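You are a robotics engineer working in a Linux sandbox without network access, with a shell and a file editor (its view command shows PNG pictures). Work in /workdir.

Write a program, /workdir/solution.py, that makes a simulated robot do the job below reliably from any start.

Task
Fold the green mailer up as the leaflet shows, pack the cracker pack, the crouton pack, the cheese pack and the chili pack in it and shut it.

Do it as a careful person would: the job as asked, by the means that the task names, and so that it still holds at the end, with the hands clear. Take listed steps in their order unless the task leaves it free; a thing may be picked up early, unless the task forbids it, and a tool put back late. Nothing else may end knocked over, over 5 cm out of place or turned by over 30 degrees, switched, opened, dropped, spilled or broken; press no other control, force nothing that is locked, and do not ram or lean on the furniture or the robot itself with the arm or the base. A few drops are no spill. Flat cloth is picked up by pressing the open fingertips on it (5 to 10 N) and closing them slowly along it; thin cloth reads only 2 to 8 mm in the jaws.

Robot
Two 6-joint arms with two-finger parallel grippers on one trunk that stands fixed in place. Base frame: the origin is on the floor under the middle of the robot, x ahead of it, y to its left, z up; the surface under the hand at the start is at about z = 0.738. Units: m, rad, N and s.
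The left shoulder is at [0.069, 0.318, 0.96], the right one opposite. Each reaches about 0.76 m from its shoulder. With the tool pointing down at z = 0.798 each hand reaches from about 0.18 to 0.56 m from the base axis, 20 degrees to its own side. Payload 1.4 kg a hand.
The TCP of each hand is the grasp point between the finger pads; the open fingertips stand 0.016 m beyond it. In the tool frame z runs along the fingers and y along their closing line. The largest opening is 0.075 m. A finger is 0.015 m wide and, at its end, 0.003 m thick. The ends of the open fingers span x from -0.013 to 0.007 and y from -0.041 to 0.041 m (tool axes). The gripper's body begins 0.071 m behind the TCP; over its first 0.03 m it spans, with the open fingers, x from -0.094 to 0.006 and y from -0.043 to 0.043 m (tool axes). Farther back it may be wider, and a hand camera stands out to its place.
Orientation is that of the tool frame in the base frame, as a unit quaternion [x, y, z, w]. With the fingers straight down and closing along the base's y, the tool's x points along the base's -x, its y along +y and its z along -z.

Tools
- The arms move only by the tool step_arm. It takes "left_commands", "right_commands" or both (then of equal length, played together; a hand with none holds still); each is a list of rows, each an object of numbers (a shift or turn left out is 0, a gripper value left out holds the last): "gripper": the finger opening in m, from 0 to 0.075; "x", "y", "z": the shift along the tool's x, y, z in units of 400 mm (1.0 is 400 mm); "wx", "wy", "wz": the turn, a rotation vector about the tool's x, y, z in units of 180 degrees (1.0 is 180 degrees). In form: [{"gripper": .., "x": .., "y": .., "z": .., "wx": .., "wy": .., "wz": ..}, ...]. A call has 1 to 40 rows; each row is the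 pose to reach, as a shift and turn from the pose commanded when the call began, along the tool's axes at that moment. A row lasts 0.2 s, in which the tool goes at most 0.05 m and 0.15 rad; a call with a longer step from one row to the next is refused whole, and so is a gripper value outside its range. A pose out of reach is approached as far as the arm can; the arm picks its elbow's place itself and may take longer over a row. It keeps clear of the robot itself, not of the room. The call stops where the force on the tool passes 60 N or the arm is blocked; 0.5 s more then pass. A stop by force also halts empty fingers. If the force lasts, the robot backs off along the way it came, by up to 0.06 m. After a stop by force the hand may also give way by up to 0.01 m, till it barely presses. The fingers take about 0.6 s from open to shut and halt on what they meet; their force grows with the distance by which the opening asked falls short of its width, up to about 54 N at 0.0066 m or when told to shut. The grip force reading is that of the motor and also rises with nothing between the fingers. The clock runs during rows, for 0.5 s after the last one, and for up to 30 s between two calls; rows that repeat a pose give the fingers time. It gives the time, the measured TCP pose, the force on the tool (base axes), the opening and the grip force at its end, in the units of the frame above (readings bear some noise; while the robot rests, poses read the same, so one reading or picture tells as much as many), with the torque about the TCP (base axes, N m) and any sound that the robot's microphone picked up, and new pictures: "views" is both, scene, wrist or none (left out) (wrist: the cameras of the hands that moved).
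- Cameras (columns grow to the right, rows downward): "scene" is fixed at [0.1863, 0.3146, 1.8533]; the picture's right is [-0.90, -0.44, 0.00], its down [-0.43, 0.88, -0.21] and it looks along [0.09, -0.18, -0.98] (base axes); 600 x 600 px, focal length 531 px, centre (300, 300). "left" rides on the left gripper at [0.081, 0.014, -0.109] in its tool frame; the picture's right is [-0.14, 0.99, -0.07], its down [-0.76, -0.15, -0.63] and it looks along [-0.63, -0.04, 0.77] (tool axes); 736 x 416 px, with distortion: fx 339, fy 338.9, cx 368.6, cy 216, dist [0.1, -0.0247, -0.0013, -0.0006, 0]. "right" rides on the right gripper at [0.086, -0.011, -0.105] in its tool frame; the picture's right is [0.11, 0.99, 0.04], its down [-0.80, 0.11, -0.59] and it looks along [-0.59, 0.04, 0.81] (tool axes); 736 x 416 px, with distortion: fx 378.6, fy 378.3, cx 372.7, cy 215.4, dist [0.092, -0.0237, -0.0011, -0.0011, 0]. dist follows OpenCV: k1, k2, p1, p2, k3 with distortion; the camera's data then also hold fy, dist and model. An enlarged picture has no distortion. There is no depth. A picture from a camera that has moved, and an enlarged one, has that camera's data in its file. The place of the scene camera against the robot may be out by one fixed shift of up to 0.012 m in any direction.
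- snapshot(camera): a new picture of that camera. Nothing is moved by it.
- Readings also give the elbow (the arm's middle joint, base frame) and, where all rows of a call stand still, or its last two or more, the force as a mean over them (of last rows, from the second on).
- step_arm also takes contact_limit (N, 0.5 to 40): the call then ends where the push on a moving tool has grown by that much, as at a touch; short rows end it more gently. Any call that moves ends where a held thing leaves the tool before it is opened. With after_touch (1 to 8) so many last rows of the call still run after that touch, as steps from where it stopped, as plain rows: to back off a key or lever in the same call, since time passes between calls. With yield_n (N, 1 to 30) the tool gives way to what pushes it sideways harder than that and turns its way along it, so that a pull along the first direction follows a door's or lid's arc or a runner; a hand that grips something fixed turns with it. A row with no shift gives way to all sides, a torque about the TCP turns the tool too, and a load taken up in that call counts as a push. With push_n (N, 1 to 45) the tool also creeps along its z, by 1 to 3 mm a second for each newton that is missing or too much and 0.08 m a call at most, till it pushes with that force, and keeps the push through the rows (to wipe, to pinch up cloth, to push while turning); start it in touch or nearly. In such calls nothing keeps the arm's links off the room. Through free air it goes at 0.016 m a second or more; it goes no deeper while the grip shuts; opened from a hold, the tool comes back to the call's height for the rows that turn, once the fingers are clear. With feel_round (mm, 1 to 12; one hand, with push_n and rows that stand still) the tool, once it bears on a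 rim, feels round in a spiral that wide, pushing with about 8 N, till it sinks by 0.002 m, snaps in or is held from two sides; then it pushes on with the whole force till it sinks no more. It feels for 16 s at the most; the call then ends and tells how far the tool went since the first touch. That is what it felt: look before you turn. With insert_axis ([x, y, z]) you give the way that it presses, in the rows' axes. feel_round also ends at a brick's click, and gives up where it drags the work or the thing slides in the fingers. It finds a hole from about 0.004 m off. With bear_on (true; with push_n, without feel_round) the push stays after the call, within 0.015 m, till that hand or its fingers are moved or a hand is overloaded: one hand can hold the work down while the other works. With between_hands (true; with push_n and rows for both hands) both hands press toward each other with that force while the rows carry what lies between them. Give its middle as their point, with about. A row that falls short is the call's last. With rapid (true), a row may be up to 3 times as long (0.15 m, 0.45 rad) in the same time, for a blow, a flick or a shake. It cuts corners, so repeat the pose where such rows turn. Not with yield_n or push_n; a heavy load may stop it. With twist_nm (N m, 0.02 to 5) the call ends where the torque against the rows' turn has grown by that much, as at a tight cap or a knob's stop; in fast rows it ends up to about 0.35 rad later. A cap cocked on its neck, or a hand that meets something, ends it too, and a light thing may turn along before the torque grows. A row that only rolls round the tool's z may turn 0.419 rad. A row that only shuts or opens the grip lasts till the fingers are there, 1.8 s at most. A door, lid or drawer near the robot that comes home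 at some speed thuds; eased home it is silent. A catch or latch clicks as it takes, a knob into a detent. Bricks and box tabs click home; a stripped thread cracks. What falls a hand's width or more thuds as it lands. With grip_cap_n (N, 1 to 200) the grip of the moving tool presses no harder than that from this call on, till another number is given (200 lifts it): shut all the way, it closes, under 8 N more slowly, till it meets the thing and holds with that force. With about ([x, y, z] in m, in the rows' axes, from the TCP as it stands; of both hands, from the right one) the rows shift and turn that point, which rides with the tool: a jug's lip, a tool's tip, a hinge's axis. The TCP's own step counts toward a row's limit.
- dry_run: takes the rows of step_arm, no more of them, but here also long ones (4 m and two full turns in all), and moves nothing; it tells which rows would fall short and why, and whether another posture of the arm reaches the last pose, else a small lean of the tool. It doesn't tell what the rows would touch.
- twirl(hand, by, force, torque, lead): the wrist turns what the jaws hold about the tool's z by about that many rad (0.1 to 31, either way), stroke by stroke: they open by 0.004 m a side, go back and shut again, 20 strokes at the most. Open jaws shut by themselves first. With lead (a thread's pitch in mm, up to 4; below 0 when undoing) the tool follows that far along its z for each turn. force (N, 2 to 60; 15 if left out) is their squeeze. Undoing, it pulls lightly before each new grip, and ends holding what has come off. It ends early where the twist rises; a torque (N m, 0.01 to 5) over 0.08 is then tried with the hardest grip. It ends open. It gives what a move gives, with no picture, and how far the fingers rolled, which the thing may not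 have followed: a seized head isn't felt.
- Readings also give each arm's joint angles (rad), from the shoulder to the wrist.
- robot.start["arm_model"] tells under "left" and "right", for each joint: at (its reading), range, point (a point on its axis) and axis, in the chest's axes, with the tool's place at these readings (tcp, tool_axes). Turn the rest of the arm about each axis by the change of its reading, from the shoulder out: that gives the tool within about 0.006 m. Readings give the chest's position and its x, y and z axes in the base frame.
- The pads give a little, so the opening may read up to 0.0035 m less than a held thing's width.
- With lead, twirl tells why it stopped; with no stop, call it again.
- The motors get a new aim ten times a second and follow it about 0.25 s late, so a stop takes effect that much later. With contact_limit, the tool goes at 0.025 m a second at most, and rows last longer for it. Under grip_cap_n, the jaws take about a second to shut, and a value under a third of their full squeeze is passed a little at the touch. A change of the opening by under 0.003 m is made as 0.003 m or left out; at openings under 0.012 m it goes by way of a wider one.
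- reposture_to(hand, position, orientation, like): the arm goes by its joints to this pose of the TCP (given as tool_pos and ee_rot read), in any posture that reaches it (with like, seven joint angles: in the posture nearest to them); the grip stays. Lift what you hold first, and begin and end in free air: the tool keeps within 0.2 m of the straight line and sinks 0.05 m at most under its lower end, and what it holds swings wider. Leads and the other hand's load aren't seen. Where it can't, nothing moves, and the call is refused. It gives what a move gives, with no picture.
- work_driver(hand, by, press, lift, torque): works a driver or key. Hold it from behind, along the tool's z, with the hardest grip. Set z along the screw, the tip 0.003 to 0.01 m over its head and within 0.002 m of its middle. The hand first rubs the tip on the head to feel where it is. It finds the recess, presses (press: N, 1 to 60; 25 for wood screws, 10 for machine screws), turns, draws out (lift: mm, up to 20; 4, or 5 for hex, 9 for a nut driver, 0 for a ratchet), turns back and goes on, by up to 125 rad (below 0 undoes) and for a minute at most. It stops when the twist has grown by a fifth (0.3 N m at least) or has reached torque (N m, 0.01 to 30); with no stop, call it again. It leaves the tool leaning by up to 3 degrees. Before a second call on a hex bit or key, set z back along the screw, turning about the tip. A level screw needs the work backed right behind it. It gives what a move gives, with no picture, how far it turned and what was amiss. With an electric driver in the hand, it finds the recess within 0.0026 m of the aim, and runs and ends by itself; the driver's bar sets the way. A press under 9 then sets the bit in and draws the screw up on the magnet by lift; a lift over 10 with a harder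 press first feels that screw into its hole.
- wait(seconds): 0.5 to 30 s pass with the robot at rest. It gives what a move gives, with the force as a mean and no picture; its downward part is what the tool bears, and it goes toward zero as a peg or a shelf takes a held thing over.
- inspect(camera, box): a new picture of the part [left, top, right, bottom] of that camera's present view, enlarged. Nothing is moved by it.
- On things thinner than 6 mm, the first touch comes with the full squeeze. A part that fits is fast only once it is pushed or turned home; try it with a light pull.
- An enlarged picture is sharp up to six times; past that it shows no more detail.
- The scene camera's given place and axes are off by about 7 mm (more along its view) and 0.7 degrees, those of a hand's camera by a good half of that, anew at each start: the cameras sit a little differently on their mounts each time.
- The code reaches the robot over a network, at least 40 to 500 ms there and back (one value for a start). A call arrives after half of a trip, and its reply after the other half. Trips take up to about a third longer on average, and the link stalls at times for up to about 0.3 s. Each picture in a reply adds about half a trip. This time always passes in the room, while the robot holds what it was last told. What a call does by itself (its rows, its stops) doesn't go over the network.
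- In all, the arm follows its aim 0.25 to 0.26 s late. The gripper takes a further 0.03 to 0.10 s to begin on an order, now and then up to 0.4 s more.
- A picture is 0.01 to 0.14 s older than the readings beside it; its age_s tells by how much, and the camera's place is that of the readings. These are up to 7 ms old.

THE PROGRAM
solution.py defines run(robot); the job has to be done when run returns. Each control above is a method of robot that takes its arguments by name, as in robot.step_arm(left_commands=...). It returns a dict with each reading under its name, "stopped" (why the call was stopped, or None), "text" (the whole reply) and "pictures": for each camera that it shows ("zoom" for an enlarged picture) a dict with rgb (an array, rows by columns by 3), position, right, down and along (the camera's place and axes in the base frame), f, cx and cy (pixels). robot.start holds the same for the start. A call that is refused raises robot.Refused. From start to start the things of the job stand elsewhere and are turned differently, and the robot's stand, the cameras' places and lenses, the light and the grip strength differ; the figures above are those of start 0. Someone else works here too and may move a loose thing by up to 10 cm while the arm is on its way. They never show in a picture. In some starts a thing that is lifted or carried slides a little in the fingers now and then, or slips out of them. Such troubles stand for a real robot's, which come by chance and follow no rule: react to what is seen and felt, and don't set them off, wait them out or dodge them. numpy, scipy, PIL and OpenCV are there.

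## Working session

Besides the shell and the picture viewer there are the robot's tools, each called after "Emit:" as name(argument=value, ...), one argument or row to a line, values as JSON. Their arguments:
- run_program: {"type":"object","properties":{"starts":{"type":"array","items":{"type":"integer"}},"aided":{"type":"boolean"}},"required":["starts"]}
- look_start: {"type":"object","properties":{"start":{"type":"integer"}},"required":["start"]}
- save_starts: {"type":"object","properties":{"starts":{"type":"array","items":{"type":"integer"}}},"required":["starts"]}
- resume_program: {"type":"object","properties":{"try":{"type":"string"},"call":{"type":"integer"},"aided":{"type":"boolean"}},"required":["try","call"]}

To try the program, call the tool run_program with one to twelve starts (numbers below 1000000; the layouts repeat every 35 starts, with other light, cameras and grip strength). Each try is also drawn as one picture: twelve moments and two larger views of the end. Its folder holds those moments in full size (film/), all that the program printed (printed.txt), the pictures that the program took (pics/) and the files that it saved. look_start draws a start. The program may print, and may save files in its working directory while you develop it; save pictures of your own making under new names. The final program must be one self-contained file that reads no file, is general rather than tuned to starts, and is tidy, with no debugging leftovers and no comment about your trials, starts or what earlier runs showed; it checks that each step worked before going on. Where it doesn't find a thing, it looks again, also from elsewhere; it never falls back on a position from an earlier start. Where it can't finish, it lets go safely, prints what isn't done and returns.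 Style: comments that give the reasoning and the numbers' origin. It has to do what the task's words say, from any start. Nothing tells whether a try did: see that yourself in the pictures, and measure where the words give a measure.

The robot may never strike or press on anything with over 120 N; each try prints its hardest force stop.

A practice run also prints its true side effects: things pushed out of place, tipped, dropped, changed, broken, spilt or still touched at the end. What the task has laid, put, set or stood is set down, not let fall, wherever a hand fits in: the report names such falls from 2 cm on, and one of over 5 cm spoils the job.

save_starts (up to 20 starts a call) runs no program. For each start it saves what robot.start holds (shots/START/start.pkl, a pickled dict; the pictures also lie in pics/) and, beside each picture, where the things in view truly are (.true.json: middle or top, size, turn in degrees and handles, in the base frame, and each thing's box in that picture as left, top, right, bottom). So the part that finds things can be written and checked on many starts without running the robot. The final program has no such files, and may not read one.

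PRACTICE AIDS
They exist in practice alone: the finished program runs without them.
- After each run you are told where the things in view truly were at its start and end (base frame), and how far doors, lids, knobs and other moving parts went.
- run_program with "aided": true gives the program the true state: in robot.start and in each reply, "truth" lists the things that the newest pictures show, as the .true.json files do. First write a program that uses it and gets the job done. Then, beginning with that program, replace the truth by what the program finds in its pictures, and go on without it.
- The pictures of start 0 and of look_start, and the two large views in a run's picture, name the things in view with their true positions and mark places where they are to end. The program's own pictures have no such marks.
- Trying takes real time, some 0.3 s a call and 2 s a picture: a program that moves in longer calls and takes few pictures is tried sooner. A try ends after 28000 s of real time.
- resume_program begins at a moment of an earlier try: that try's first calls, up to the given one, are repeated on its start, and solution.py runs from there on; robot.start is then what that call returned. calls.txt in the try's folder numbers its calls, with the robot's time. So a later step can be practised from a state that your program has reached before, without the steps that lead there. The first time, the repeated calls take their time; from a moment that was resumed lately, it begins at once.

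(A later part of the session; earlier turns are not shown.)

```bash
cd /workdir && cat src/b_vision.py
```

```text
# ---------------------------------------------------------------- seeing the mailer

class View:
    """A picture without distortion, with its camera and its pixels sorted by colour."""

    def __init__(self, picture, arm=None):
        self.lens = np.array([[picture["f"], 0, picture["cx"] - 0.5],
                              [0, picture.get("fy", picture["f"]), picture["cy"] - 0.5],
                              [0, 0, 1]])
        self.rgb = np.ascontiguousarray(picture["rgb"], np.uint8)
        if picture.get("dist") is not None:
            self.rgb = cv2.undistort(self.rgb, self.lens, np.array(picture["dist"], float))
        self.arm = arm
        self.given = (arm and arm.read, 1000 * np.array(picture["position"]),
                      np.array([picture["right"], picture["down"], picture["along"]]).T)
        self.place_camera()
        # Of their summed channels, the board has about 0.12 more green than red, and the table
        # and the board's cut edges at least 0.14 more red than blue. What is neither (the
        # robot, above all) may hide anything and so tells nothing.
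        red, green, blue = cv2.split(cv2.GaussianBlur(self.rgb.astype(np.float32), (0, 0), 0.7))
        total = red + green + blue + 20
        warmth = (red - blue) / total
        greenness = (green - red) / total * ((warmth < 0.17) & (green > blue))
        board = np.median(np.append(greenness[greenness > 0.065], 0.12))
        self.mask = np.float32(np.clip((greenness / board - 0.25) / 0.3, 0, 1))
        known = ((self.mask > 0.5) | (warmth > 0.07)).astype(np.uint8)
        known = cv2.erode(cv2.dilate(known, np.ones((5, 5))), np.ones((7, 7)))
        self.free = np.float32(total > 25)
        for part in hand_shape(arm.width, 4) if arm else ():
            tip, axes = arm.place()
            cv2.fillPoly(self.free, [cv2.convexHull(np.int32(self.pixels(tip + part @ axes.T)))], 0)
        self.known = known * self.free

    def place_camera(self):
        self.position, self.axes = self.arm.camera(*self.given) if self.arm else self.given[1:]

    def pixels(self, points):
        local = (points - self.position) @ self.axes
        depth = np.maximum(local[..., 2:], 10)
        return local[..., :2] / depth * np.diag(self.lens)[:2] + self.lens[:2, 2]

    def spot(self, pixel, height):
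        """The point at this height that a pixel shows."""
        ray = self.axes @ np.linalg.solve(self.lens, (*pixel, 1))
        return self.position + ray * (height - self.position[2]) / min(ray[2], -1e-3)

    def tints(self):
        """Which pixels have the table's colour, and which a pack's.

        In log colour ratios, the wood, grey things and their blends lie within 0.05 of one
        line, and the packs' yellow, orange, red and blue 0.15 to 1 away from it."""
        logs = np.log(cv2.GaussianBlur(self.rgb.astype(np.float32), (0, 0), 1) + 10)
        ratios = logs[..., :2] - logs[..., 1:]
        wood = np.median(np.vstack([ratios[(self.known > 0) & (self.mask < 0.1)], [0.25, 0.25]]), 0)
        share = np.clip(ratios @ wood / (wood @ wood), 0, 1.15)
        vivid = np.linalg.norm(ratios - share[..., None] * wood, axis=-1) > 0.125
        return np.float32(share > 0.6), np.float32(vivid & (self.mask < 0.3)) * self.free

    def sample(self, image, points):
        """The image's values at a grid of points; 0 outside the picture."""
        return cv2.remap(image, self.pixels(points).astype(np.float32), None, cv2.INTER_LINEAR)


def blank_panels():
    """The die-cut as measured in pictures of the flat blank: for each panel its parent, the
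    way it extends from its crease, the crease's distance that way, and its outline. X runs
    along the mailer to its right and Y toward the lid, from the middle of its floor."""
    def both(*half):
        return list(half) + [(-x, y) for x, y in reversed(half)]

    panels = {
        "floor": (None, None, None, both((103.2, -64), (103.2, 64))),
        "front wall": ("floor", (0, -1), 64, both(
            (100, -64), (100, -126.4), (11, -126.4), (9.5, -121), (4, -116))),
        "back wall": ("floor", (0, 1), 64, both((100, 64), (100, 127.1))),
        "lid": ("back wall", (0, 1), 127.1, both((92.2, 127.1), (92.2, 251.7))),
        "tuck flap": ("lid", (0, 1), 251.7, both(
            (87.7, 251.7), (87.7, 290), (82, 302.5), (69, 309.6))),
    }
    ear = [(100, 66.3), (155, 66.3), (159.5, 71.7), (159.5, 109), (134, 123), (100, 125.3)]
    for side, word in SIDE_NAME.items():
        for name, parent, crease, outline in (
                ("front ear", "front wall", 100, [(x, -y) for x, y in ear]),
                ("back ear", "back wall", 100, ear),
                ("outer wall", "floor", 103.2,
                 [(103.2, -65.3), (166.3, -65.3), (166.3, 65.3), (103.2, 65.3)]),
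                ("wall top", word + " outer wall", 166.3,
                 [(166.3, -63), (173.1, -61), (173.1, 61), (166.3, 63)]),
                ("inner wall", word + " wall top", 173.1,
                 [(173.1, -61), (233.8, -58), (233.8, 58), (173.1, 61)]),
                ("lid wing", "lid", 92.2,
                 [(92.2, 130), (102, 131.8), (109.3, 135.5), (120, 144), (130, 156), (146, 182),
                  (146, 226.5), (92.2, 246)])):
            panels[word + " " + name] = (parent, (side, 0), crease,
                                         [(side * x, y) for x, y in outline])
    return panels


BOARD = 3.0
PANELS = blank_panels()
OUTLINES = [np.array([(x, y, 0) for x, y in panel[3]], float) for panel in PANELS.values()]
CORNERS = np.concatenate(OUTLINES)
PANEL_MAP = np.full((701, 701), -1, np.int32)    # the panel at each mm of the flat blank
for _index, _outline in enumerate(OUTLINES):
    cv2.fillPoly(PANEL_MAP, [np.int32(16 * (_outline[:, :2] + 350))], _index, shift=4)


def panel_at(points):
    cells = np.clip(points[..., :2] + 350.5, 0, 700).astype(int)
    return PANEL_MAP[cells[..., 1], cells[..., 0]]


def cut_edges():
    """The cut edges in short pieces, and the slots: their panels, corners and outward directions."""
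    names, pieces = list(PANELS), []
    for index, outline in enumerate(OUTLINES):
        sense = np.sign(cv2.contourArea(np.float32(outline[:, :2]), oriented=True))
        for a, b in zip(outline, np.roll(outline, -1, 0)):
            length = np.linalg.norm(b - a)
            out = sense * np.cross(b - a, UP) / length
            marks = np.linspace(a, b, int(length / 10) + 2)
            for c, d in zip(marks, marks[1:]):
                other = panel_at((c + d) / 2 + 2 * out)
                if other < 0 or not (PANELS[names[other]][0] == names[index]
                                     or PANELS[names[index]][0] == names[other]):
                    half = UP * BOARD / 2
                    pieces.append((index, [c - half, d - half, d + half, c + half], out))
    slot = np.array([(94.9, 21, 1.5), (98.5, 21, 1.5), (98.5, 46.3, 1.5), (94.9, 46.3, 1.5)])
    pieces += [(0, slot * (x, y, 1), UP) for x in (-1, 1) for y in (-1, 1)]
    return [np.array(column) for column in zip(*pieces)]


EDGE_PANEL, EDGE_CORNERS, EDGE_OUT = cut_edges()
STANCE = ("x", "y", "yaw")
POSE = ("x", "y", "z", "roll", "pitch", "yaw")


class Thing(dict):
    """The values that describe a thing (z is the table's height), found by drawing it as a
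    view would show it and comparing that with the view's mask."""

    def __missing__(self, name):
        return 0.0

    def but(self, changes):
        return type(self)({**self, **changes})

    @property
    def axes(self):
        return rx(self["roll"]) @ ry(self["pitch"]) @ rz(self["yaw"])

    def at(self, *point):
        """A point of the thing's frame (Z from the table) in the base frame."""
        return np.array([self["x"], self["y"], self["z"]]) + self.axes @ point

    def local(self, point):
        return (point - self.at(0, 0, 0)) @ self.axes

    def aim(self, point, axes, force=(0, 0, 0), **more):
        """An aim given in the thing's frame."""
        return Aim(self.at(*point), self.axes @ axes, self.axes @ force, **more)

    def misfit(self, views, blur):
        """The difference between drawing and pictures, smoothed over blur pixels."""
        parts = []
        for view in views:
            gap = (self.draw(view) - view.mask) * view.known
            gap = cv2.resize(gap, None, fx=1 / blur, fy=1 / blur, interpolation=cv2.INTER_AREA)
            parts.append(blur * cv2.GaussianBlur(gap, (0, 0), 1).ravel())
        return np.concatenate(parts)

    def mismatch(self, views, blur=2):
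        """About the number of pixels that the drawing gets wrong."""
        return float(np.sum(self.misfit(views, blur) ** 2))

    def scanned(self, views, choices, blur=3):
        """This thing with that one of the choices of changes that the views bear out best."""
        return min(map(self.but, choices), key=lambda thing: thing.mismatch(views, blur))

    def fitted(self, views, names, blurs=(8, 4, 2)):
        """This thing with the named values fitted to the views, from coarse to fine."""
        # Each unit moves the outline by about a millimetre.
        units = np.array([0.3 if name in POSE[3:] else 1.0 for name in names])
        best = self

        def moved(by):
            return best.but({name: best[name] + d for name, d in zip(names, by * units)})

        for blur in blurs:
            gap = best.misfit(views, blur)
            for _ in range(8):
                slopes = np.array([moved(d).misfit(views, blur) - moved(-d).misfit(views, blur)
                                   for d in np.eye(len(names)) * blur / 4]) / (blur / 2)
                # The damping leaves alone what the views don't show.
                step = -np.linalg.solve(slopes @ slopes.T + np.eye(len(names)) / blur, slopes @ gap)
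                trials = [(thing.misfit(views, blur), thing)
                          for thing in (moved(step * gain) for gain in (0.5, 1, 2))]
                trial_gap, trial = min(trials, key=lambda pair: pair[0] @ pair[0])
                if trial_gap @ trial_gap >= gap @ gap:
                    break
                gap, best = trial_gap, trial
                if np.abs(step).max() < blur / 10:
                    break
        return best


class Mailer(Thing):
    """The mailer's pose and, under each panel's name, how far its crease is folded."""

    def frames(self):
        """For each panel, the turn and shift that take the flat blank's points to it."""
        frames = {"floor": (self.axes, self.at(0, 0, BOARD / 2))}
        for name, (parent, way, crease, _) in list(PANELS.items())[1:]:
            axes, shift = frames[parent]
            pivot = crease * np.array([*way, 0])
            folded = axes @ turn(np.radians(self[name]) * np.array([way[1], -way[0], 0]))
            frames[name] = (folded, shift + (axes - folded) @ pivot)
        return frames

    def draw(self, view):
        """1 where the view would show the green faces, else 0."""
        axes, shifts = map(np.array, zip(*self.frames().values()))
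        eyes = np.einsum("pi,pij->pj", view.position - shifts, axes)
        image = np.zeros(view.mask.shape, np.uint8)
        for outline, frame, shift, eye in zip(OUTLINES, axes, shifts, eyes):
            for face in (-BOARD / 2, BOARD / 2):
                corners = view.pixels((outline + face * UP) @ frame.T + shift)
                cv2.fillPoly(image, [np.int32(16 * corners)], 1, shift=4)
        # Cut edges are tan. One shows if it faces the camera and no panel lies between.
        quads = EDGE_CORNERS @ axes[EDGE_PANEL].transpose(0, 2, 1) + shifts[EDGE_PANEL, None]
        facing = np.sum((eyes[EDGE_PANEL] - EDGE_CORNERS.mean(1)) * EDGE_OUT, 1) > 0
        quads = quads[facing]
        middles = (quads.mean(1) - shifts[:, None]) @ axes
        rays = eyes[:, None] - middles
        share = -middles[..., 2] / (rays[..., 2] + 1e-9)
        panels = np.arange(len(axes))[:, None]
        covered = panel_at(middles + share[..., None] * rays) == panels
        hidden = (covered & (share > 0) & (share < 1) & (EDGE_PANEL[facing] != panels)).any(0)
        if not hidden.all():
            cv2.fillPoly(image, np.int32(16 * view.pixels(quads[~hidden])), 0, shift=4)
        return image


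CELL = 5.0                             # of the maps of the table seen from above


def table_grid(height):
    x, y = np.meshgrid(np.arange(-150, 1100, CELL), np.arange(-750, 950, CELL))
    return np.dstack([x, y, np.full_like(x, height)])


def find_blank(view, height):
    """Searches the whole table for the flat blank; None if the view shows too little of it."""
    grid = table_grid(height)
    votes = view.sample((2 * view.mask - 1) * view.known, grid)
    reach = int(350 / CELL)
    x, y = np.meshgrid(*[CELL * np.arange(-reach, reach + 1)] * 2)
    found = []
    for yaw in range(-270, 90, 4):
        shape = np.float32(panel_at(np.dstack([x, y, 0 * x]) @ rz(yaw)) >= 0)
        pattern = 2 * shape - cv2.dilate(shape, np.ones((7, 7)))
        _, score, _, (column, row) = cv2.minMaxLoc(cv2.matchTemplate(votes, pattern, cv2.TM_CCORR))
        found.append((score / np.abs(pattern).sum(), yaw, *grid[row + reach, column + reach]))
    score, yaw, x, y, z = max(found)
    return Mailer(x=x, y=y, z=z, yaw=yaw) if score > 0.35 else None


def sight_blank(view, guess):
    """The flat blank's place and axes in the camera's frame; None if it doesn't fit well."""
    for start in (guess, None):
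        start = start or find_blank(view, guess["z"])
        if start:
            seen = start.fitted([view], STANCE, (16,)).fitted([view], POSE)
            area = np.sum(seen.draw(view) * view.known)
            if area > 15000 and np.sum(seen.draw(view) * view.known * (1 - view.mask)) < 0.04 * area:
                return (seen.at(0, 0, 0) - view.position) @ view.axes, view.axes.T @ seen.axes
    return None


def calibrate(arms, batches):
    """Sets the arms' errors so that all sightings of a batch agree on one blank, lying level.

    A batch is a list of (view, place, axes) as sight_blank gives them. Returns the last blank."""
    def seen(view, place, axes):
        view.place_camera()
        return view.position + view.axes @ place, view.axes @ axes

    def gaps(values):
        for arm, error in zip(arms, np.split(values[:count], 2)):
            arm.error = error * ERROR_SIZE
        rows = [values[:count]]
        for batch, (x, y, yaw) in zip(batches, values[count + 1:].reshape(-1, 3)):
            for place, axes in (seen(*sighting) for sighting in batch):
                # One sighting is good to about 1 mm and 0.2 degrees; wild ones count less.
                gap = np.r_[place - (x, y, values[count]), turn_of(axes @ rz(-yaw)) / 0.0035]
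                rows.append(gap / (1 + gap @ gap / 25) ** 0.25)
        return np.concatenate(rows)

    count = 2 * len(ERROR_SIZE)
    firsts = [seen(*batch[0]) for batch in batches]
    start = np.concatenate([arm.error / ERROR_SIZE for arm in arms] + [firsts[0][0][2:]]
                           + [(*place[:2], heading(axes[:, 0])) for place, axes in firsts])
    values = start + least_squares(lambda d: gaps(start + d), 0 * start, method="lm",
                                   ftol=1e-3).x
    gaps(values)
    return Mailer(x=values[-3], y=values[-2], z=values[count], yaw=wrap(values[-1] + 90) - 90)


# ---------------------------------------------------------------- seeing the table and the packs

PACK_HEIGHT = 17.0                     # all four, within 2 mm


class Pack(Thing):
    """A pack lying flat, its length along its X."""

    def draw(self, view):
        corners = np.array([self.at(x * self["length"], y * self["width"], z) for x in (-0.5, 0.5)
                            for y in (-0.5, 0.5) for z in (0, PACK_HEIGHT)])
        hull = cv2.convexHull(np.int32(16 * view.pixels(corners)))
        return cv2.fillPoly(np.zeros(view.mask.shape, np.uint8), [hull], 1, shift=4)


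def outlines_of(mask):
    return cv2.findContours(np.uint8(mask), cv2.RETR_EXTERNAL, cv2.CHAIN_APPROX_NONE)[0]


def pack_around(points, height):
    """The smallest pack that covers these points of the table."""
    (x, y), (a, b), yaw = cv2.minAreaRect(np.float32(points)[:, :2].copy())
    return Pack(x=x, y=y, z=height, yaw=yaw + 90 * (b > a), length=max(a, b), width=min(a, b))


def packs_in(view, height):
    """The packs that a near view shows whole."""
    vivid = cv2.morphologyEx(view.tints()[1], cv2.MORPH_OPEN, np.ones((3, 3)))
    packs = []
    for outline in outlines_of(cv2.morphologyEx(vivid, cv2.MORPH_CLOSE, np.ones((5, 5)))):
        hull = cv2.convexHull(outline)
        pack = pack_around([view.spot(pixel, height + PACK_HEIGHT) for pixel in hull[:, 0]], height)
        if 25 < pack["width"] and pack["length"] < 130:
            blob = copy(view)
            blob.mask, blob.known = cv2.fillPoly(0 * vivid, [hull], 1), view.free
            pack = pack.fitted([blob], STANCE + ("length", "width"), (4, 2))
            if pack["width"] > pack["length"]:
                pack.update(length=pack["width"], width=pack["length"], yaw=pack["yaw"] + 90)
            if (45 < pack["length"] < 90 and 30 < pack["width"] < 58
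                    and pack.mismatch([blob]) < 0.06 * blob.mask.sum()):
                packs.append(pack)
    return packs


class Table:
    """A map of the table: where it is bare, and where things of a pack's colour and size lie."""

    def __init__(self, views, blank):
        self.grid = table_grid(blank["z"])
        total, top, vivid = np.zeros((3, *self.grid.shape[:2]))
        for view in views:
            # Steep, near views count most; the scene camera, which is uncalibrated, least.
            away = view.position - self.grid
            weight = (away[..., 2] / np.sum(away ** 2, -1) * 400) ** 2 * (1 if view.arm else 0.01)
            wood, bright = view.tints()
            total += weight * view.sample(view.free, self.grid)
            top += weight * view.sample(np.maximum(wood, bright) * view.free, self.grid)
            vivid += weight * view.sample(bright, self.grid + UP * PACK_HEIGHT / 2)
        covered = np.uint8(panel_at(blank.local(self.grid)) >= 0) | (vivid > 0.4 * total)
        self.top = cv2.morphologyEx(np.uint8(top > 0.6 * total) | covered, cv2.MORPH_CLOSE,
                                    np.ones((5, 5)))
        self.packs = []
        for outline in outlines_of(cv2.morphologyEx(np.uint8(vivid > 0.4 * total), cv2.MORPH_CLOSE,
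                                                    np.ones((3, 3)))):
            pack = pack_around(self.grid[outline[:, 0, 1], outline[:, 0, 0]], blank["z"])
            near = np.linalg.norm(self.grid - pack.at(0, 0, 0), axis=-1)
            if (20 < pack["width"] and 35 < pack["length"] < 125 and self.top[near < 70].mean() > 0.6
                    and np.linalg.norm(blank.local(pack.at(0, 0, 0))) < 620):
                self.packs.append(pack)
                self.top[near < pack["width"] / 2] = 1
        self.find_strip(total > 0, blank)

    def find_strip(self, seen, blank):
        """The widest free strip before the robot: from the table's edge to the leaflet."""
        middle = blank.at(0, 60, 0)
        others = self.grid[seen & (cv2.morphologyEx(1 - self.top, cv2.MORPH_OPEN,
                                                    np.ones((7, 7))) > 0)]
        strips = []
        for yaw in range(-45, 46):
            ahead, aside = ((others - middle) @ rz(yaw)).T[:2]
            ahead = np.append(ahead[np.abs(aside) < 280], (-400, 500))
            near, far = ahead[ahead < 0].max(), ahead[ahead > 0].min()
            strips.append((far - near, yaw, near, far))
        _, self.yaw, near, far = max(strips)
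        self.ahead = rz(self.yaw)[:, 0]
        self.edge, self.leaflet = middle @ self.ahead + (near, far)

    def room(self, points):
        """How far points lie within the table's top."""
        depth = CELL * cv2.distanceTransform(self.top, cv2.DIST_L2, 5)
        cells = np.int32((np.array(points) - self.grid[0, 0]) / CELL + 0.5)
        return depth[cells[..., 1], cells[..., 0]]
```

```bash
cd /workdir && cat src/c_setup.py
```

```text
# ---------------------------------------------------------------- getting ready

CAMERA = np.array([83.0, 0.0, -123.0])           # of a hand: tool axes, from the tip
SIGHT = 30.0       # the angle from the fingers' line at which it sees best between them
NOMINAL_TABLE = 738.0
PACK_GRIP = 4.0    # thin cartons of a few grams: ample to hold them, too little to crush them


def distance(one, other):
    return np.hypot(one["x"] - other["x"], one["y"] - other["y"])


def plan_pushes(blank, goal, table):
    """A few pushes on its edges that bring the flat blank to the goal: (point, way, poses).

    A fingertip slides on the board as easily as the board on the table, so it can't be dragged.
    Pushed slowly, its middle (60 mm toward the lid) goes along the force, and it turns by the
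    force's lever over the square of its radius of gyration (150 mm). Places are complex here."""
    def pose_of(thing):
        return complex(*thing.at(0, 60, 0)[:2]), np.exp(1j * np.radians(thing["yaw"]))

    def miss(place, spin):
        return np.hypot(abs(place - end), 170 * np.angle(spin / end_spin))

    edges = [(233.8, 180), (233.8 + 50j, 180), (205 + 59.5j, -90), (205 - 59.5j, 90),
             (159.5 + 95j, 180), (159.5 - 95j, 180), (30 - 126.4j, 90), (85 - 126.4j, 90),
             (146 + 205j, 180), (87.7 + 278j, 180), (45 + 309.6j, -90)]
    edges += [(-np.conj(point), 180 - normal) for point, normal in edges]
    points, ways = np.array([(point - 60j, np.exp(1j * np.radians(normal + slant)))
                             for point, normal in edges for slant in (-14, 0, 14)]).T[..., None]
    curl = (np.conj(points) * ways).imag / 150 ** 2 + 1e-9
    spins = np.exp(1j * curl * np.r_[0:40:8, 40:161:15] / abs(ways + 1j * curl * points))
    shifts = ways * (spins - 1) / (1j * curl)
    hull = cv2.convexHull(np.float32(CORNERS[:, :2]))[:, 0] @ (1, 1j) - 60j
    ahead = np.exp(-1j * np.radians(table.yaw))
    (end, end_spin), start = pose_of(goal), pose_of(blank)
    # It may come within 5 mm of the leaflet, or stay as near as it is.
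    limit = max(table.leaflet - 5, ((start[0] + start[1] * hull) * ahead).real.max() + 1)
    beam, best = [(*start, [])], (miss(*start), [])
    for depth in range(1, 7):
        place, spin = np.array([state[:2] for state in beam]).T[..., None, None]
        place, spin = place + spin * shifts, spin * spins
        finger = place + spin * (points - 12 * ways)
        depth_of = (finger * ahead).real
        allowed = ((finger.real > 205) & (depth_of < table.leaflet - 60)
                   & ((place * ahead).real > table.edge + 70)
                   & (((place[..., None] + spin[..., None] * hull) * ahead).real.max(-1) < limit))
        # All through a push, one arm reaches the finger's place, either on the table or off it.
        allowed = np.any([np.logical_and.accumulate(
            allowed & ground & (abs(abs(finger - shoulder) - 392) < 182), -1)
            for shoulder in (60 + 300j, 60 - 300j)
            for ground in (depth_of > table.edge + 15, depth_of < table.edge - 35)], 0)
        misses = np.where(allowed, miss(place, spin), np.inf)
        misses[..., 0] = np.inf
        order = np.argsort(misses, None)[:np.isfinite(misses).sum()]
        if not len(order):
            break
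        kinds = (np.round(place / 20) + 1000 * np.round(np.angle(spin) / 0.1)).flat[order]
        kept = order[np.sort(np.unique(kinds, return_index=True)[1])[:150]]
        beam = [(place[b, k, n], spin[b, k, n], beam[b][2] + [(k, place[b, k, :n + 1], spin[b, k, :n + 1])])
                for b, k, n in zip(*np.unravel_index(kept, misses.shape))]
        # One more push has to gain 7 mm, and a miss of 8 mm is as good as none.
        best = min(best, (max(miss(*beam[0][:2]), 8) + 7 * depth, beam[0][2]), key=lambda plan: plan[0])
    return [(np.array([points[k, 0].real, points[k, 0].imag + 60, 0]),
             np.array([ways[k, 0].real, ways[k, 0].imag, 0]),
             [blank.but(dict(x=p.real, y=p.imag, yaw=np.angle(s, deg=True)))
              for p, s in zip(places - 60j * turns, turns)]) for k, places, turns in best[1]]


class Bench:
    """The robot at its table: looking, calibrating, and moving the blank and the packs about."""

    def __init__(self, robot):
        self.rig = Rig(robot)
        self.arms = self.rig.arms
        self.mailer = Mailer(x=400, z=NOMINAL_TABLE, yaw=-90)    # only where to look at first
        self.table, self.batches, self.packs = None, [], []

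    def outlook(self, side, target=None):
        """The hand's place out of the way, from which its camera looks at the target."""
        target = self.mailer.at(0, 0, 30) if target is None else target
        camera = np.array([190.0, -265.0 * side, self.mailer["z"] + 310])
        ray = target - camera
        lean = np.clip(np.degrees(np.arctan2(np.hypot(*ray[:2]), -ray[2])) - SIGHT, 8, 60)
        axes = rz(np.clip(heading(ray), -80, 80)) @ ry(-lean) @ downward(180)
        return Aim(camera - axes @ CAMERA, axes, grip=75, swing=True, pace=40)

    def withdraw(self, target=None, sides=(LEFT, RIGHT)):
        self.rig.move({side: [self.outlook(side, target)] * 2 for side in sides})
        for side in sides:
            self.rig.anchor(side)

    def lookout(self, side, bearing):
        """A high place from which the hand's camera sweeps the table at a bearing outward."""
        axes = rz(-side * bearing) @ downward(180)
        return Aim(self.arms[side].shoulder - 215 * axes[:, 0] + 20 * UP, axes, grip=75, swing=True, pace=40)

    def locate_blank(self):
        """Finds the flat blank anew, with whichever camera shows it."""
        for side, bearing in ((0, 0), (LEFT, -35), (RIGHT, -35), (LEFT, 15), (RIGHT, 15)):
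            if side:
                self.rig.move({side: [self.lookout(side, bearing)], -side: [self.lookout(-side, 15)]})
            view = self.rig.view(side) if side else self.rig.overview()
            blank = find_blank(view, self.mailer["z"])
            if blank:
                self.mailer = blank.fitted([view], STANCE)
                return
        raise Trouble("the flat mailer is nowhere to be seen")

    def sighting_places(self, side, count):
        """Places from which the hand's camera sees the blank, in postures far apart."""
        arm, dice, aims = self.arms[side], np.random.default_rng(len(self.batches)), []
        bearing = heading(self.mailer.at(0, 0, 0) - arm.shoulder)
        for lean, tilt, roll, x, y, reach in dice.uniform((-10, -45, -95, -50, 0, 250),
                                                          (40, 45, 95, 50, 90, 420), (600, 6)):
            axes = rz(bearing) @ ry(-lean) @ rx(tilt) @ downward(180 + roll)
            ray = axes @ (-sin(SIGHT), 0, cos(SIGHT))
            camera = self.mailer.at(x, y, 0) - reach * ray
            aim = Aim(camera - axes @ CAMERA, axes, grip=75, swing=True, pace=40)
            wrist = aim.tip - axes @ WRIST_TO_TIP
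            # Well over the table, and clear of the leaflet, the robot's chest and the other arm.
            if (ray[2] < -0.62 and aim.tip[2] > self.mailer["z"] + 90 and arm.margin(aim) > 0.1
                    and all(200 < p[0] < 580 and side * p[1] < 190 for p in (aim.tip, camera, wrist))):
                aims.append(aim)
        postures = np.array([arm.command(aim) for aim in aims]) * (2, 2, 1.5, 1.5, 1.5, 0.7)
        chosen = [0]
        while len(chosen) < count:
            chosen.append(np.linalg.norm(postures[:, None] - postures[chosen], axis=-1).min(1).argmax())
        return [aims[i] for i in sorted(chosen, key=lambda i: postures[i, 5])]

    def calibrate(self, count):
        """Learns both arms' errors from pictures of the flat blank, which it also locates."""
        for _ in range(3):
            views = []
            for side in (LEFT, RIGHT):
                self.rig.go(-side, self.lookout(-side, 45))
                for aim in self.sighting_places(side, count):
                    self.rig.go(side, aim, aim)
                    views.append(self.rig.view(side))
            self.rig.go(RIGHT, self.lookout(RIGHT, 15))
            # The fits are made twice: the second starts so near that it can't go astray.
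            for _ in range(2):
                sightings = [(view, sight_blank(view, self.mailer)) for view in views]
                batch = [(view, *seen) for view, seen in sightings if seen]
                if batch:
                    self.mailer = calibrate(list(self.arms.values()), self.batches + [batch])
            batch = [(view, place, axes) for view, place, axes in batch
                     if np.linalg.norm(self.mailer.local(view.position + view.axes @ place)) < 4]
            # They disagree if someone has moved the blank meanwhile.
            if len(batch) >= 0.8 * len(views):
                self.batches.append(batch)
                return views
            self.locate_blank()
        raise Trouble("the hands' cameras don't agree on where the mailer lies")

    def survey(self):
        """Calibrates the arms and maps the table."""
        self.rig.move({side: [self.lookout(side, 15)] for side in self.arms})
        for side in self.arms:
            self.rig.anchor(side)
        self.locate_blank()
        self.table = Table(self.calibrate(8) + self.sweep(), self.mailer)
        self.packs = self.table.packs

    def sweep(self):
        """Views of the whole table."""
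        views = []
        for bearings in ((55, -45), (15, -10), (-25, 25)):
            self.rig.move({side: [self.lookout(side, bearing)] * 2
                           for side, bearing in zip((LEFT, RIGHT), bearings)})
            views += [self.rig.view(side) for side in self.arms]
        return views + [self.rig.overview()]

    def views(self, target=None, span=330):
        """Takes the hands out of the way; from there, their cameras' views of the target."""
        self.withdraw(target)
        return [self.rig.view(side) for side in self.arms]

    # ------------------------------------------------------------ laying the blank out

    def workplace(self):
        """Where the blank is best folded: between the arms, its lid away from them."""
        table, options = self.table, []
        for x in range(300, 500, 5):
            for y in range(-60, 61, 10):
                for yaw in range(-125, -54, 5):
                    blank = self.mailer.but(dict(x=x, y=y, yaw=yaw))
                    ahead = blank.at(0, 0, 0) @ table.ahead + CORNERS @ (table.ahead @ blank.axes)
                    # The floor lies on the table, and so does the fingertip before each edge
                    # that it lifts. The front edge may instead stand clear out over the table's.
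                    lacks = [12 - (table.leaflet - ahead.max()), (225 - blank.at(0, -126, 0)[0]) / 2]
                    lacks += [15 - (blank.at(side * a, b, 0) @ table.ahead - table.edge)
                              for side in (LEFT, RIGHT) for a, b in ((100, -64), (255, -10))]
                    front = blank.at(0, -126, 0) @ table.ahead - table.edge
                    lacks.append(min(30 - front, front + 20))
                    options.append((20 * np.maximum(lacks, 0).sum() + abs(x - 380) + 1.5 * abs(y)
                                    + 4 * abs(yaw + 90), len(options), blank))
        return min(options)[2]

    def nudge_blank(self, point, way, poses):
        """Pushes the blank's edge at this point with a fingertip, so that it takes the poses."""
        def path(side, bearing, lean):
            aims = []
            for pose, back in [(poses[0], 16)] + [(pose, 3) for pose in poses]:
                tip = pose.at(*(point - back * way))
                tip -= 12 * UP * (tip @ self.table.ahead < self.table.edge - 15)   # an overhang droops
                out = heading(tip - self.arms[side].shoulder)
                axes = rz(out) @ ry(-lean) @ rz(-out) @ pose.axes @ downward(heading(way) + bearing)
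                aims.append(Aim(tip, axes, pose.axes @ way * 1.2 * bool(aims) - 2 * UP, pace=9))
            return min(self.arms[side].margin(*aims), 0.2) - lean / 300, side, aims

        # Any side of the fingers may lead but their sloping one, which would ride up.
        _, side, aims = max((path(side, bearing, lean) for side in self.arms for lean in (0, 10, 20)
                             for bearing in (90, -90, 45, -45, 0)), key=lambda option: option[0])
        self.rig.go(-side, self.lookout(-side, 15))
        self.come_down(side, aims[0], *aims)
        self.lift_off(side, 70 * UP)

    def come_down(self, side, *aims, height=90):
        """Brings the hand over the first aim, where the fingers take their opening, and on."""
        self.rig.go(side, aims[0].shifted(height * UP, force=0 * UP, swing=True, pace=40))
        self.rig.go(side, *[aims[0].shifted(10 * UP, force=0 * UP, pace=25)] * 2)
        self.rig.settle(side)
        return self.rig.go(side, *aims)

    def lift_off(self, side, by):
        """Takes the force off where the hand stands, so that it flicks nothing, and leaves."""
        arm = self.arms[side]
        eased = Aim(*arm.place(), grip=arm.aim.grip, pace=10)
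        self.rig.go(side, eased, eased.shifted(by * 0.2), eased.shifted(by, pace=30))

    def find_again(self):
        """Updates the flat blank's pose."""
        views = self.views(self.mailer.at(0, 40, 0))
        guesses = [self.mailer] + [find_blank(view, self.mailer["z"]) for view in views]
        self.mailer = min((guess.fitted(views, STANCE) for guess in guesses if guess),
                          key=lambda blank: blank.mismatch(views))

    def lay_out(self):
        """Clears the workplace of packs and slides the blank there."""
        goal = self.workplace()
        for _ in range(25):
            pushes = plan_pushes(self.mailer, goal, self.table)
            if self.clear_way([pose for push in pushes for pose in push[2]] + [goal],
                              pushes[0][2] if pushes else [self.mailer]):
                self.find_again()
            elif pushes:
                self.nudge_blank(*pushes[0])
                self.find_again()
            else:
                break
        self.calibrate(6)

    # ------------------------------------------------------------ handling the packs

    def grasps(self, pack, side, leans=(20, 10, 30)):
        """The aims that take the pack across its width, with the fingertips 5 mm off the table."""
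        aims = [pack.aim((0, 0, 5), rz(end) @ ry(lean) @ downward(0), grip=75)
                for lean in leans for end in (0, 180)]
        return [aim for aim in aims if self.arms[side].margin(aim, aim.shifted(90 * UP)) > 0.1
                and (aim.tip + aim.axes @ CAMERA)[0] > 190]     # the chest reaches to x = 160

    def nearer_arm(self, pack):
        return LEFT if pack["y"] > 0 else RIGHT

    def reach_for(self, side, tip, **more):
        """An aim at this point with the fingers as steep as the arm's reach lets them be."""
        arm = self.arms[side]
        for lean in range(10, 66, 5):
            aim = Aim(tip, rz(heading(tip - arm.shoulder)) @ ry(-lean) @ downward(180 + side * 80), **more)
            if arm.margin(aim) > 0.05:
                break
        return aim

    def sight_pack(self, pack, side):
        """Updates the pack from the hand's present view; False if that doesn't show it."""
        others = [other for other in self.packs if other is not pack]
        found = [seen for seen in packs_in(self.rig.view(side), pack["z"]) if distance(seen, pack) < 160
                 and all(distance(seen, other) > 35 for other in others)]
        if found:
            pack.update(min(found, key=lambda seen: distance(seen, pack)))
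        return bool(found)

    def draw_near(self, pack, side):
        """Slides a pack that can't be gripped where it lies toward the middle of the arm's reach."""
        way = (self.arms[side].shoulder + (380, 0, 0) - pack.at(0, 0, 0)) * (1, 1, 0)
        way /= np.linalg.norm(way)
        # The leaning fingers are laid over its far edge, which they hook.
        rim = min(np.array([pack["length"], pack["width"]]) / 2 / np.abs(way @ pack.axes + 1e-6)[:2])
        hook = pack.at(0, 0, PACK_HEIGHT - 5) - (rim + 14) * way
        self.rig.go(side, self.reach_for(side, hook + 25 * UP, pace=20),
                    self.reach_for(side, hook, force=-1.5 * UP, pace=6),
                    self.reach_for(side, hook + 90 * way, force=way - 1.5 * UP, pace=8))
        self.lift_off(side, 70 * UP)

    def holds(self, pack, side):
        """Pads and carton give, so the jaws read up to 7 mm less than the pack's width."""
        return -12 < self.arms[side].width - pack["width"] < 5

    def pick(self, pack, side, suits=lambda aim: True):
        """Takes the pack up; returns the hand's aim in the pack's own frame."""
        arm = self.arms[side]
        for _ in range(10):
            grasps = [aim for aim in self.grasps(pack, side) if suits(aim)]
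            over = grasps[0] if grasps else self.reach_for(side, pack.at(0, 0, PACK_HEIGHT), grip=75)
            over = over.shifted(over.axes @ (22, 0, -85))
            self.rig.go(side, replace(over, swing=True), over)
            before = copy(pack)
            if not self.sight_pack(pack, side):
                self.withdraw(pack.at(0, 0, 0), [side])
                if not self.sight_pack(pack, side):
                    raise Trouble("a pack is no longer to be seen")
            if distance(pack, before) > 15 or abs(wrap(pack["yaw"] - before["yaw"], 180)) > 15:
                continue
            grasps = [aim for aim in self.grasps(pack, side) if suits(aim)]
            if not grasps:
                self.draw_near(pack, side)
                continue
            grasp = max(grasps, key=lambda aim: np.trace(aim.axes.T @ over.axes))
            self.rig.go(side, grasp.shifted(30 * UP, swing=True), replace(grasp, pace=10), grasp)
            shut = replace(grasp, grip=0, pace=15)
            self.rig.go(side, shut, grip_cap_n=PACK_GRIP)
            if self.holds(pack, side):
                self.rig.go(side, shut.shifted(30 * UP))
                if self.holds(pack, side):
                    return Aim(pack.local(grasp.tip), pack.axes.T @ grasp.axes)
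            self.set_down(side, shut, 75)
        raise Trouble("a pack won't be picked up")

    def set_down(self, side, aim, opening):
        """Lowers the held pack to this aim till it bears lightly, and lets go."""
        arm = self.arms[side]
        self.rig.go(side, aim.shifted(12 * UP, pace=20), replace(aim, force=-2 * UP, pace=5))
        self.rig.go(side, replace(arm.aim, grip=opening))
        self.rig.go(side, aim.shifted(25 * UP, grip=opening, pace=10))

    def clear_way(self, route, next_poses):
        """Sets the packs that lie near the blank's next poses aside, off all its route.

        Tells whether there were any."""
        def clearance(poses):
            swept = np.any([panel_at(pose.local(grid)) >= 0 for pose in poses], 0)
            return CELL * cv2.distanceTransform(np.uint8(~swept), cv2.DIST_L2, 5)

        grid = self.table.grid
        clear, soon, room = clearance(route), clearance(next_poses), self.table.room(grid)
        near = [pack for pack in self.packs if pack["moves"] < 3
                and soon.flat[np.linalg.norm(grid - pack.at(0, 0, 0), axis=-1).argmin()] < 75]
        for pack in sorted(near, key=lambda pack: pack["x"]):
            side = self.nearer_arm(pack)
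            arm = self.arms[side]
            self.rig.go(-side, self.lookout(-side, 15))
            hold = self.pick(pack, side)
            reach = np.linalg.norm((grid - arm.shoulder)[..., :2], axis=-1)
            lacks = [110 - clear, 2 * (60 - room), 2 * (reach - 520), 2 * (290 - reach), 2 * (280 - grid[..., 0])]
            lacks += [2 * (105 - np.linalg.norm(grid - other.at(0, 0, 0), axis=-1))
                      for other in self.packs if other is not pack]
            cost = 20 * np.maximum(lacks, 0).sum(0) + np.linalg.norm(
                grid[..., :2] - (420, -330 * side), axis=-1)
            spot = grid.reshape(-1, 3)[cost.argmin()]
            yaw = heading(arm.shoulder - spot) - heading(hold.axes[:, 0])
            pack.update(x=spot[0], y=spot[1], yaw=yaw, moves=pack["moves"] + 1)
            aim = pack.aim(hold.tip, hold.axes)
            self.rig.go(side, aim.shifted(40 * UP, swing=True, pace=25))
            self.set_down(side, aim, 75)
            self.rig.go(side, aim.shifted(90 * UP, grip=75))
        return bool(near)
```

```bash
cd /workdir && cat dev/hook.py dev/g7.py dev/build.py dev/lg.sh dev/mont.py; cat dev/dry2.py
```

```text
# ---------------- dev hooks
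import pickle, base64, zlib, builtins, time, traceback, sys
np.set_printoptions(precision=1,suppress=True,linewidth=200)
_log=open('log.txt','w')
def log(*a): builtins.print(*a,file=_log,flush=True)
DRY=False
ABBR=lambda n:''.join(w[0] for w in n.split())
class Proxy:
    def __init__(s,r,n=0):
        s.r=r;s.start=r.start;s.Refused=r.Refused;s.n=n;s.T={};s.fresh=[];s.take(r.start)
    def take(s,r):
        s.last=r if 'left_tool_pos' in r else s.last
        t=r.get('truth')
        if t:
            if isinstance(t,dict): t=t.get('things',t)
            for x in t: s.T[x['name']]=x
            s.fresh=[x['name'] for x in t]
    def __getattr__(s,name):
        def f(**k):
            s.n+=1
            try: r=getattr(s.r,name)(**k)
            except s.Refused as e: log('   > REFUSED',s.n,name,str(e)[:150]); raise
            s.take(r)
            if name in('step_arm','reposture_to'):
                for l in r['text'].split('\n'):
                    if l.strip() and not l.startswith(('t:','left_','right_','chest','left joints','right joints','stops so')): log('   >',s.n,l[:130])
            return r
        return f
def truth(job,tag=''):
    T=PX.T;m=job.mailer
    o='%s #%d t=%.0f est(%.1f %.1f %.1f) '%(tag,PX.n,PX.last['t'],m['x'],m['y'],m['yaw'])
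    if 'green mailer' in PX.fresh: t=T['green mailer'];o+='d(%.1f %.1f %.1f %.1f) tilt%g '%(t['centre'][0]*1000-m['x'],t['centre'][1]*1000-m['y'],t['foot_top_z'][0]*1000-m['z'],wrap(t['yaw']-m['yaw']),t['tilt'])
    for n in list(PANELS)[1:]:
        k='green mailer '+n;t=T[k]['now'] if k in PX.fresh else None
        if abs(m[n])>1 or abs(t or 0)>1: o+='%s=%s/%.0f '%(ABBR(n),'?' if t is None else '%.0f'%t,m[n])
    log(o)
def hand(job,side,tag=''):
    a=job.arms[side];p,R=a.place();m=job.mailer
    log('  ',tag,a.name[0],'tip',m.local(p),'off',(p-a.aim.tip)@m.axes,'F',np.array(PX.last[a.name+'_ft_force'])@m.axes,'w %.1f'%a.width)
def zoom(job,P=(0,0,40),size=380):
    if not hasattr(job,'_cam'): job._cam=job.rig.overview()
    v=job._cam;p=job.mailer.at(*P);u=v.pixels(p);h=min(size*v.lens[0,0]/((p-v.position)@v.axes[:,2])/2,299);u=np.clip(u,h,600-h)
    PX.inspect(camera='scene',box=[int(u[0]-h),int(u[1]-h),int(u[0]+h),int(u[1]+h)])
def plain(o):
    if isinstance(o,Thing): return ('T',type(o).__name__,dict(o))
    if isinstance(o,View): return ('O','View',dict(lens=o.lens,position=o.position,axes=o.axes))
    if isinstance(o,(Aim,Arm,Table)): return ('O',type(o).__name__,{k:plain(v) for k,v in vars(o).items() if k!='grid'})
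    if isinstance(o,list): return [plain(x) for x in o]
    if isinstance(o,dict): return {k:plain(v) for k,v in o.items()}
    return o
def unplain(o):
    if isinstance(o,tuple) and len(o)==3 and isinstance(o[0],str):
        c=globals()[o[1]]
        if o[0]=='T': return c(o[2])
        x=c.__new__(c);vars(x).update(unplain(o[2]));return x
    if isinstance(o,list): return [unplain(x) for x in o]
    if isinstance(o,dict): return {k:unplain(v) for k,v in o.items()}
    return o
def check(job,name):
    job.rig.wait(.5)
    pickle.dump((PX.n,plain({k:v for k,v in vars(job).items() if k not in('rig','batches')})),open('ck_%s.pkl'%name,'wb'));truth(job,'CK '+name)
def begin(robot,cls):
    global PX
    n,d=pickle.loads(zlib.decompress(base64.b64decode(STATE))) if STATE else (0,None)
    PX=Proxy(robot,n);job=cls(PX)
    if d:
        vars(job).update(unplain(d));job.rig.arms=job.arms;[vars(a).setdefault('trim',np.zeros(6)) for a in job.arms.values()];job.table.grid=table_grid(job.mailer['z'])
    return job
_move=Rig.move
def _m(self,paths,**o):
    for s,p in paths.items():
        g=[self.arms[s].margin(a) for a in p]
        if min(g)<0: log('   > LIMIT',PX.n+1,SIDE_NAME[s],np.argmin(g),np.degrees(self.arms[s].command(p[int(np.argmin(g))])),sys._getframe(2).f_code.co_name)
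    return _move(self,paths,**o)
Rig.move=_m
def overlay(thing,views,name):
    ims=[]
    for v in views:
        d=thing.draw(v);x=v.rgb[...,::-1].copy();x[(d==1)&(v.mask<.5)&(v.known>0)]=(0,0,255);x[(d==0)&(v.mask>.5)&(v.known>0)]=(255,0,0);ims.append(x)
    H=max(i.shape[0] for i in ims);cv2.imwrite('ov_%03d_%s.jpg'%(PX.n,name),np.hstack([np.pad(i,((0,H-i.shape[0]),(0,0),(0,0))) for i in ims]))
def tablemap(job,goal):
    t=job.table;x=np.dstack([t.top*120]*3).astype(np.uint8)
    x[panel_at(job.mailer.local(t.grid))>=0]=(0,160,0);x[panel_at(goal.local(t.grid))>=0]+=np.uint8((100,0,0))
    a=t.grid@t.ahead;x[(abs(a-t.edge)<3)|(abs(a-t.leaflet)<3)]=(0,255,255)
    for p in job.packs: l=abs(p.local(t.grid));x[(l[...,0]<p['length']/2)&(l[...,1]<p['width']/2)]=(0,0,255)
    cv2.imwrite('map.png',x.transpose(1,0,2)[::-1,::-1])
    log('table yaw',t.yaw,'edge %.0f leaflet %.0f'%(t.edge,t.leaflet),'goal',goal['x'],goal['y'],goal['yaw'],'packs',[np.array([p[k] for k in('x','y','yaw','length','width')]).round() for p in job.packs])
def run(robot):
    job=begin(robot,Job if 'Job' in globals() else Folder);t=time.time()
    try: main(job)
    except Trouble as e: log('TROUBLE',e)
    except Exception: log(traceback.format_exc()[-700:])
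    log('real',round(time.time()-t),'cpu',round(time.process_time()))
def trace(job,zooms=(),size=330,P=(0,0,30)):
    """log truth after every move; zoom after moves made by the named functions"""
    mv=Rig.move
    def m(self,paths,**o):
        f=sys._getframe(1);f=f.f_back if f.f_code.co_name in('go','braced') else f
        if f.f_code.co_name=='come_down' and f.f_lineno-f.f_code.co_firstlineno>4: f=f.f_back
        r=mv(self,paths,**o);name=f.f_code.co_name
        if name not in('withdraw','calibrate','come_down','settle','lift_off'):
            s=list(paths)[0];a=job.arms[s];p=a.place()[0];M=job.mailer;T=PX.T
            o='  #%d %s:%d %s tip%s off%s w%.0f '%(PX.n,name,f.f_lineno-f.f_code.co_firstlineno,a.name[0],M.local(p).round().astype(int),((p-a.aim.tip)@M.axes).round().astype(int),a.width)
            o+='F%s '%push(job,s)
            if 'green mailer' in PX.fresh: t=T['green mailer'];d=M.local(np.array(t['centre'])*1000);o+='d(%.0f %.0f %.0f)%s '%(d[0],d[1],wrap(t['yaw']-M['yaw']),' TILT%d'%t['tilt'] if t['tilt'] else '')
            o+=' '.join('%s=%.0f'%(ABBR(n[13:]),T[n]['now']) for n in sorted(PX.fresh) if abs(T[n].get('now',0))>1)
            log(o.replace('[ ','[').replace('[ ','[').replace('   ',' ').replace('  ',' '))
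            if name in zooms: zoom(job,P,size)
        return r
    Rig.move=m
    lk=Folder.look
    def look(self,*a,**k):
        t=time.process_time();v=lk(self,*a,**k);truth(self,'LOOK %.1fs'%(time.process_time()-t));overlay(self.mailer,v,'look');return v
    Folder.look=look
def push(job,s):
    a=job.arms[s];w=1/np.array([170,500,300,40,45,40.]);return (np.linalg.lstsq(a.chain(a.read,a.aim.at)[2]*w[:,None],w*JOINT_SPRING*(a.command(a.aim)-a.trim-a.read),rcond=None)[0]@job.mailer.axes).round(1)
def peek(job,side,P,size):
    if DRY: return
    v=job.rig.view(side);p=job.mailer.at(*P);u=v.pixels(p);h=size*v.lens[0,0]/((p-v.position)@v.axes[:,2])/2;u=np.clip(u,h,np.array(v.mask.shape[::-1])-h)
    return job.rig.view(side,[int(u[0]-h),int(u[1]-h),int(u[0]+h),int(u[1]+h)])
def ang(job,*names,z=True):
    if DRY: return
    if z and any('green mailer '+n not in PX.fresh for n in names): zoom(job)
    log('   A',PX.n,*['%s=%.1f%s'%(ABBR(n),PX.T['green mailer '+n]['now'],'' if 'green mailer '+n in PX.fresh else '?') for n in names if 'green mailer '+n in PX.T])
def main(job):
    trace(job)
    job.pin_ears();job.let_go(LEFT);job.look([LEFT], back_wall=(40, 95), front_wall=(60, 95));ang(job,'front wall','back wall');check(job,'bw')
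    job.side_walls();job.look(also=('front wall','back wall','lid'));zoom(job);check(job,'tray')
import sys,glob,base64,zlib,pickle
# build.py final | build.py exp [run checkpoint]
src=''.join(open(f).read() for f in sorted(glob.glob('src/*.py')))
if sys.argv[1]!='final':
    st=None
    if len(sys.argv)>2:
        r=glob.glob('runs/'+sys.argv[2]+'*')[0];b=open(r+'/ck_%s.pkl'%sys.argv[3],'rb').read();st=base64.b64encode(zlib.compress(b)).decode();print(r,'call',pickle.loads(b)[0])
    src+='STATE=%r\n'%st+open('dev/hook.py').read()+open('dev/%s.py'%sys.argv[1]).read()
open('solution.py','w').write(src.rstrip()+'\n');compile(src,'solution.py','exec')
#!/bin/bash
# lg.sh [run] : log with runs of the same code line thinned to first and last
r=$(ls -d runs/${1:-}* | tail -1)
awk '{k=$2; if(k==p && $1 ~ /^#/){l=$0} else {if(l!="")print l; l=""; print} p=k} END{if(l!="")print l}' $r/log.txt | cut -c1-${W:-150}
import sys,glob,cv2,numpy as np
# usage: mont.py run pattern cols size [slice]
run=sorted(glob.glob('runs/*'))[-1] if sys.argv[1]=='-' else glob.glob('runs/'+sys.argv[1]+'*')[0]
f=sorted(glob.glob(run+'/'+sys.argv[2]));cols=int(sys.argv[3]);s=int(sys.argv[4])
if len(sys.argv)>5: f=eval('f['+sys.argv[5]+']') if ':' in sys.argv[5] else [f[int(i)] for i in sys.argv[5].split(',')]
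ims=[]
for x in f:
    im=cv2.imread(x);im=cv2.resize(im,(s,int(s*im.shape[0]/im.shape[1])),interpolation=cv2.INTER_AREA)
    cv2.putText(im,x.split('/')[-1][:-4],(3,14),0,.5,(0,0,0),3);cv2.putText(im,x.split('/')[-1][:-4],(3,14),0,.5,(0,255,255),1);ims.append(im)
H=max(i.shape[0] for i in ims);ims=[np.pad(i,((0,H-i.shape[0]),(0,0),(0,0))) for i in ims]
while len(ims)%cols: ims.append(0*ims[0])
cv2.imwrite('tmp/z.png',np.vstack([np.hstack(ims[i:i+cols]) for i in range(0,len(ims),cols)]));print(run,len(f))
"""dry-run the built solution.py (experiment + checkpoint)"""
import glob,sys,os
src=open('solution.py').read().replace("open('log.txt','w')","sys.stdout");lib=open('dev/drylib.py').read();os.chdir('tmp')
exec(src);exec(lib)
DRY=True
Rig=DryRig
job=begin(Fake(),Job if 'Job' in globals() else Folder);job.fakew=0
def look(self,sides=(LEFT,RIGHT),target=None,also=(),**r):
    for n in r:
        n=n.replace('_',' ')
        if SEQ.get(n): self.mailer[n]=SEQ[n].pop(0)
    self.withdraw(target,sides);return []
SEQ=globals().get('SEQ',{})
Folder.look=look
truth=zoom=check=trace=hand=lambda *a,**k:None
main(job)
```

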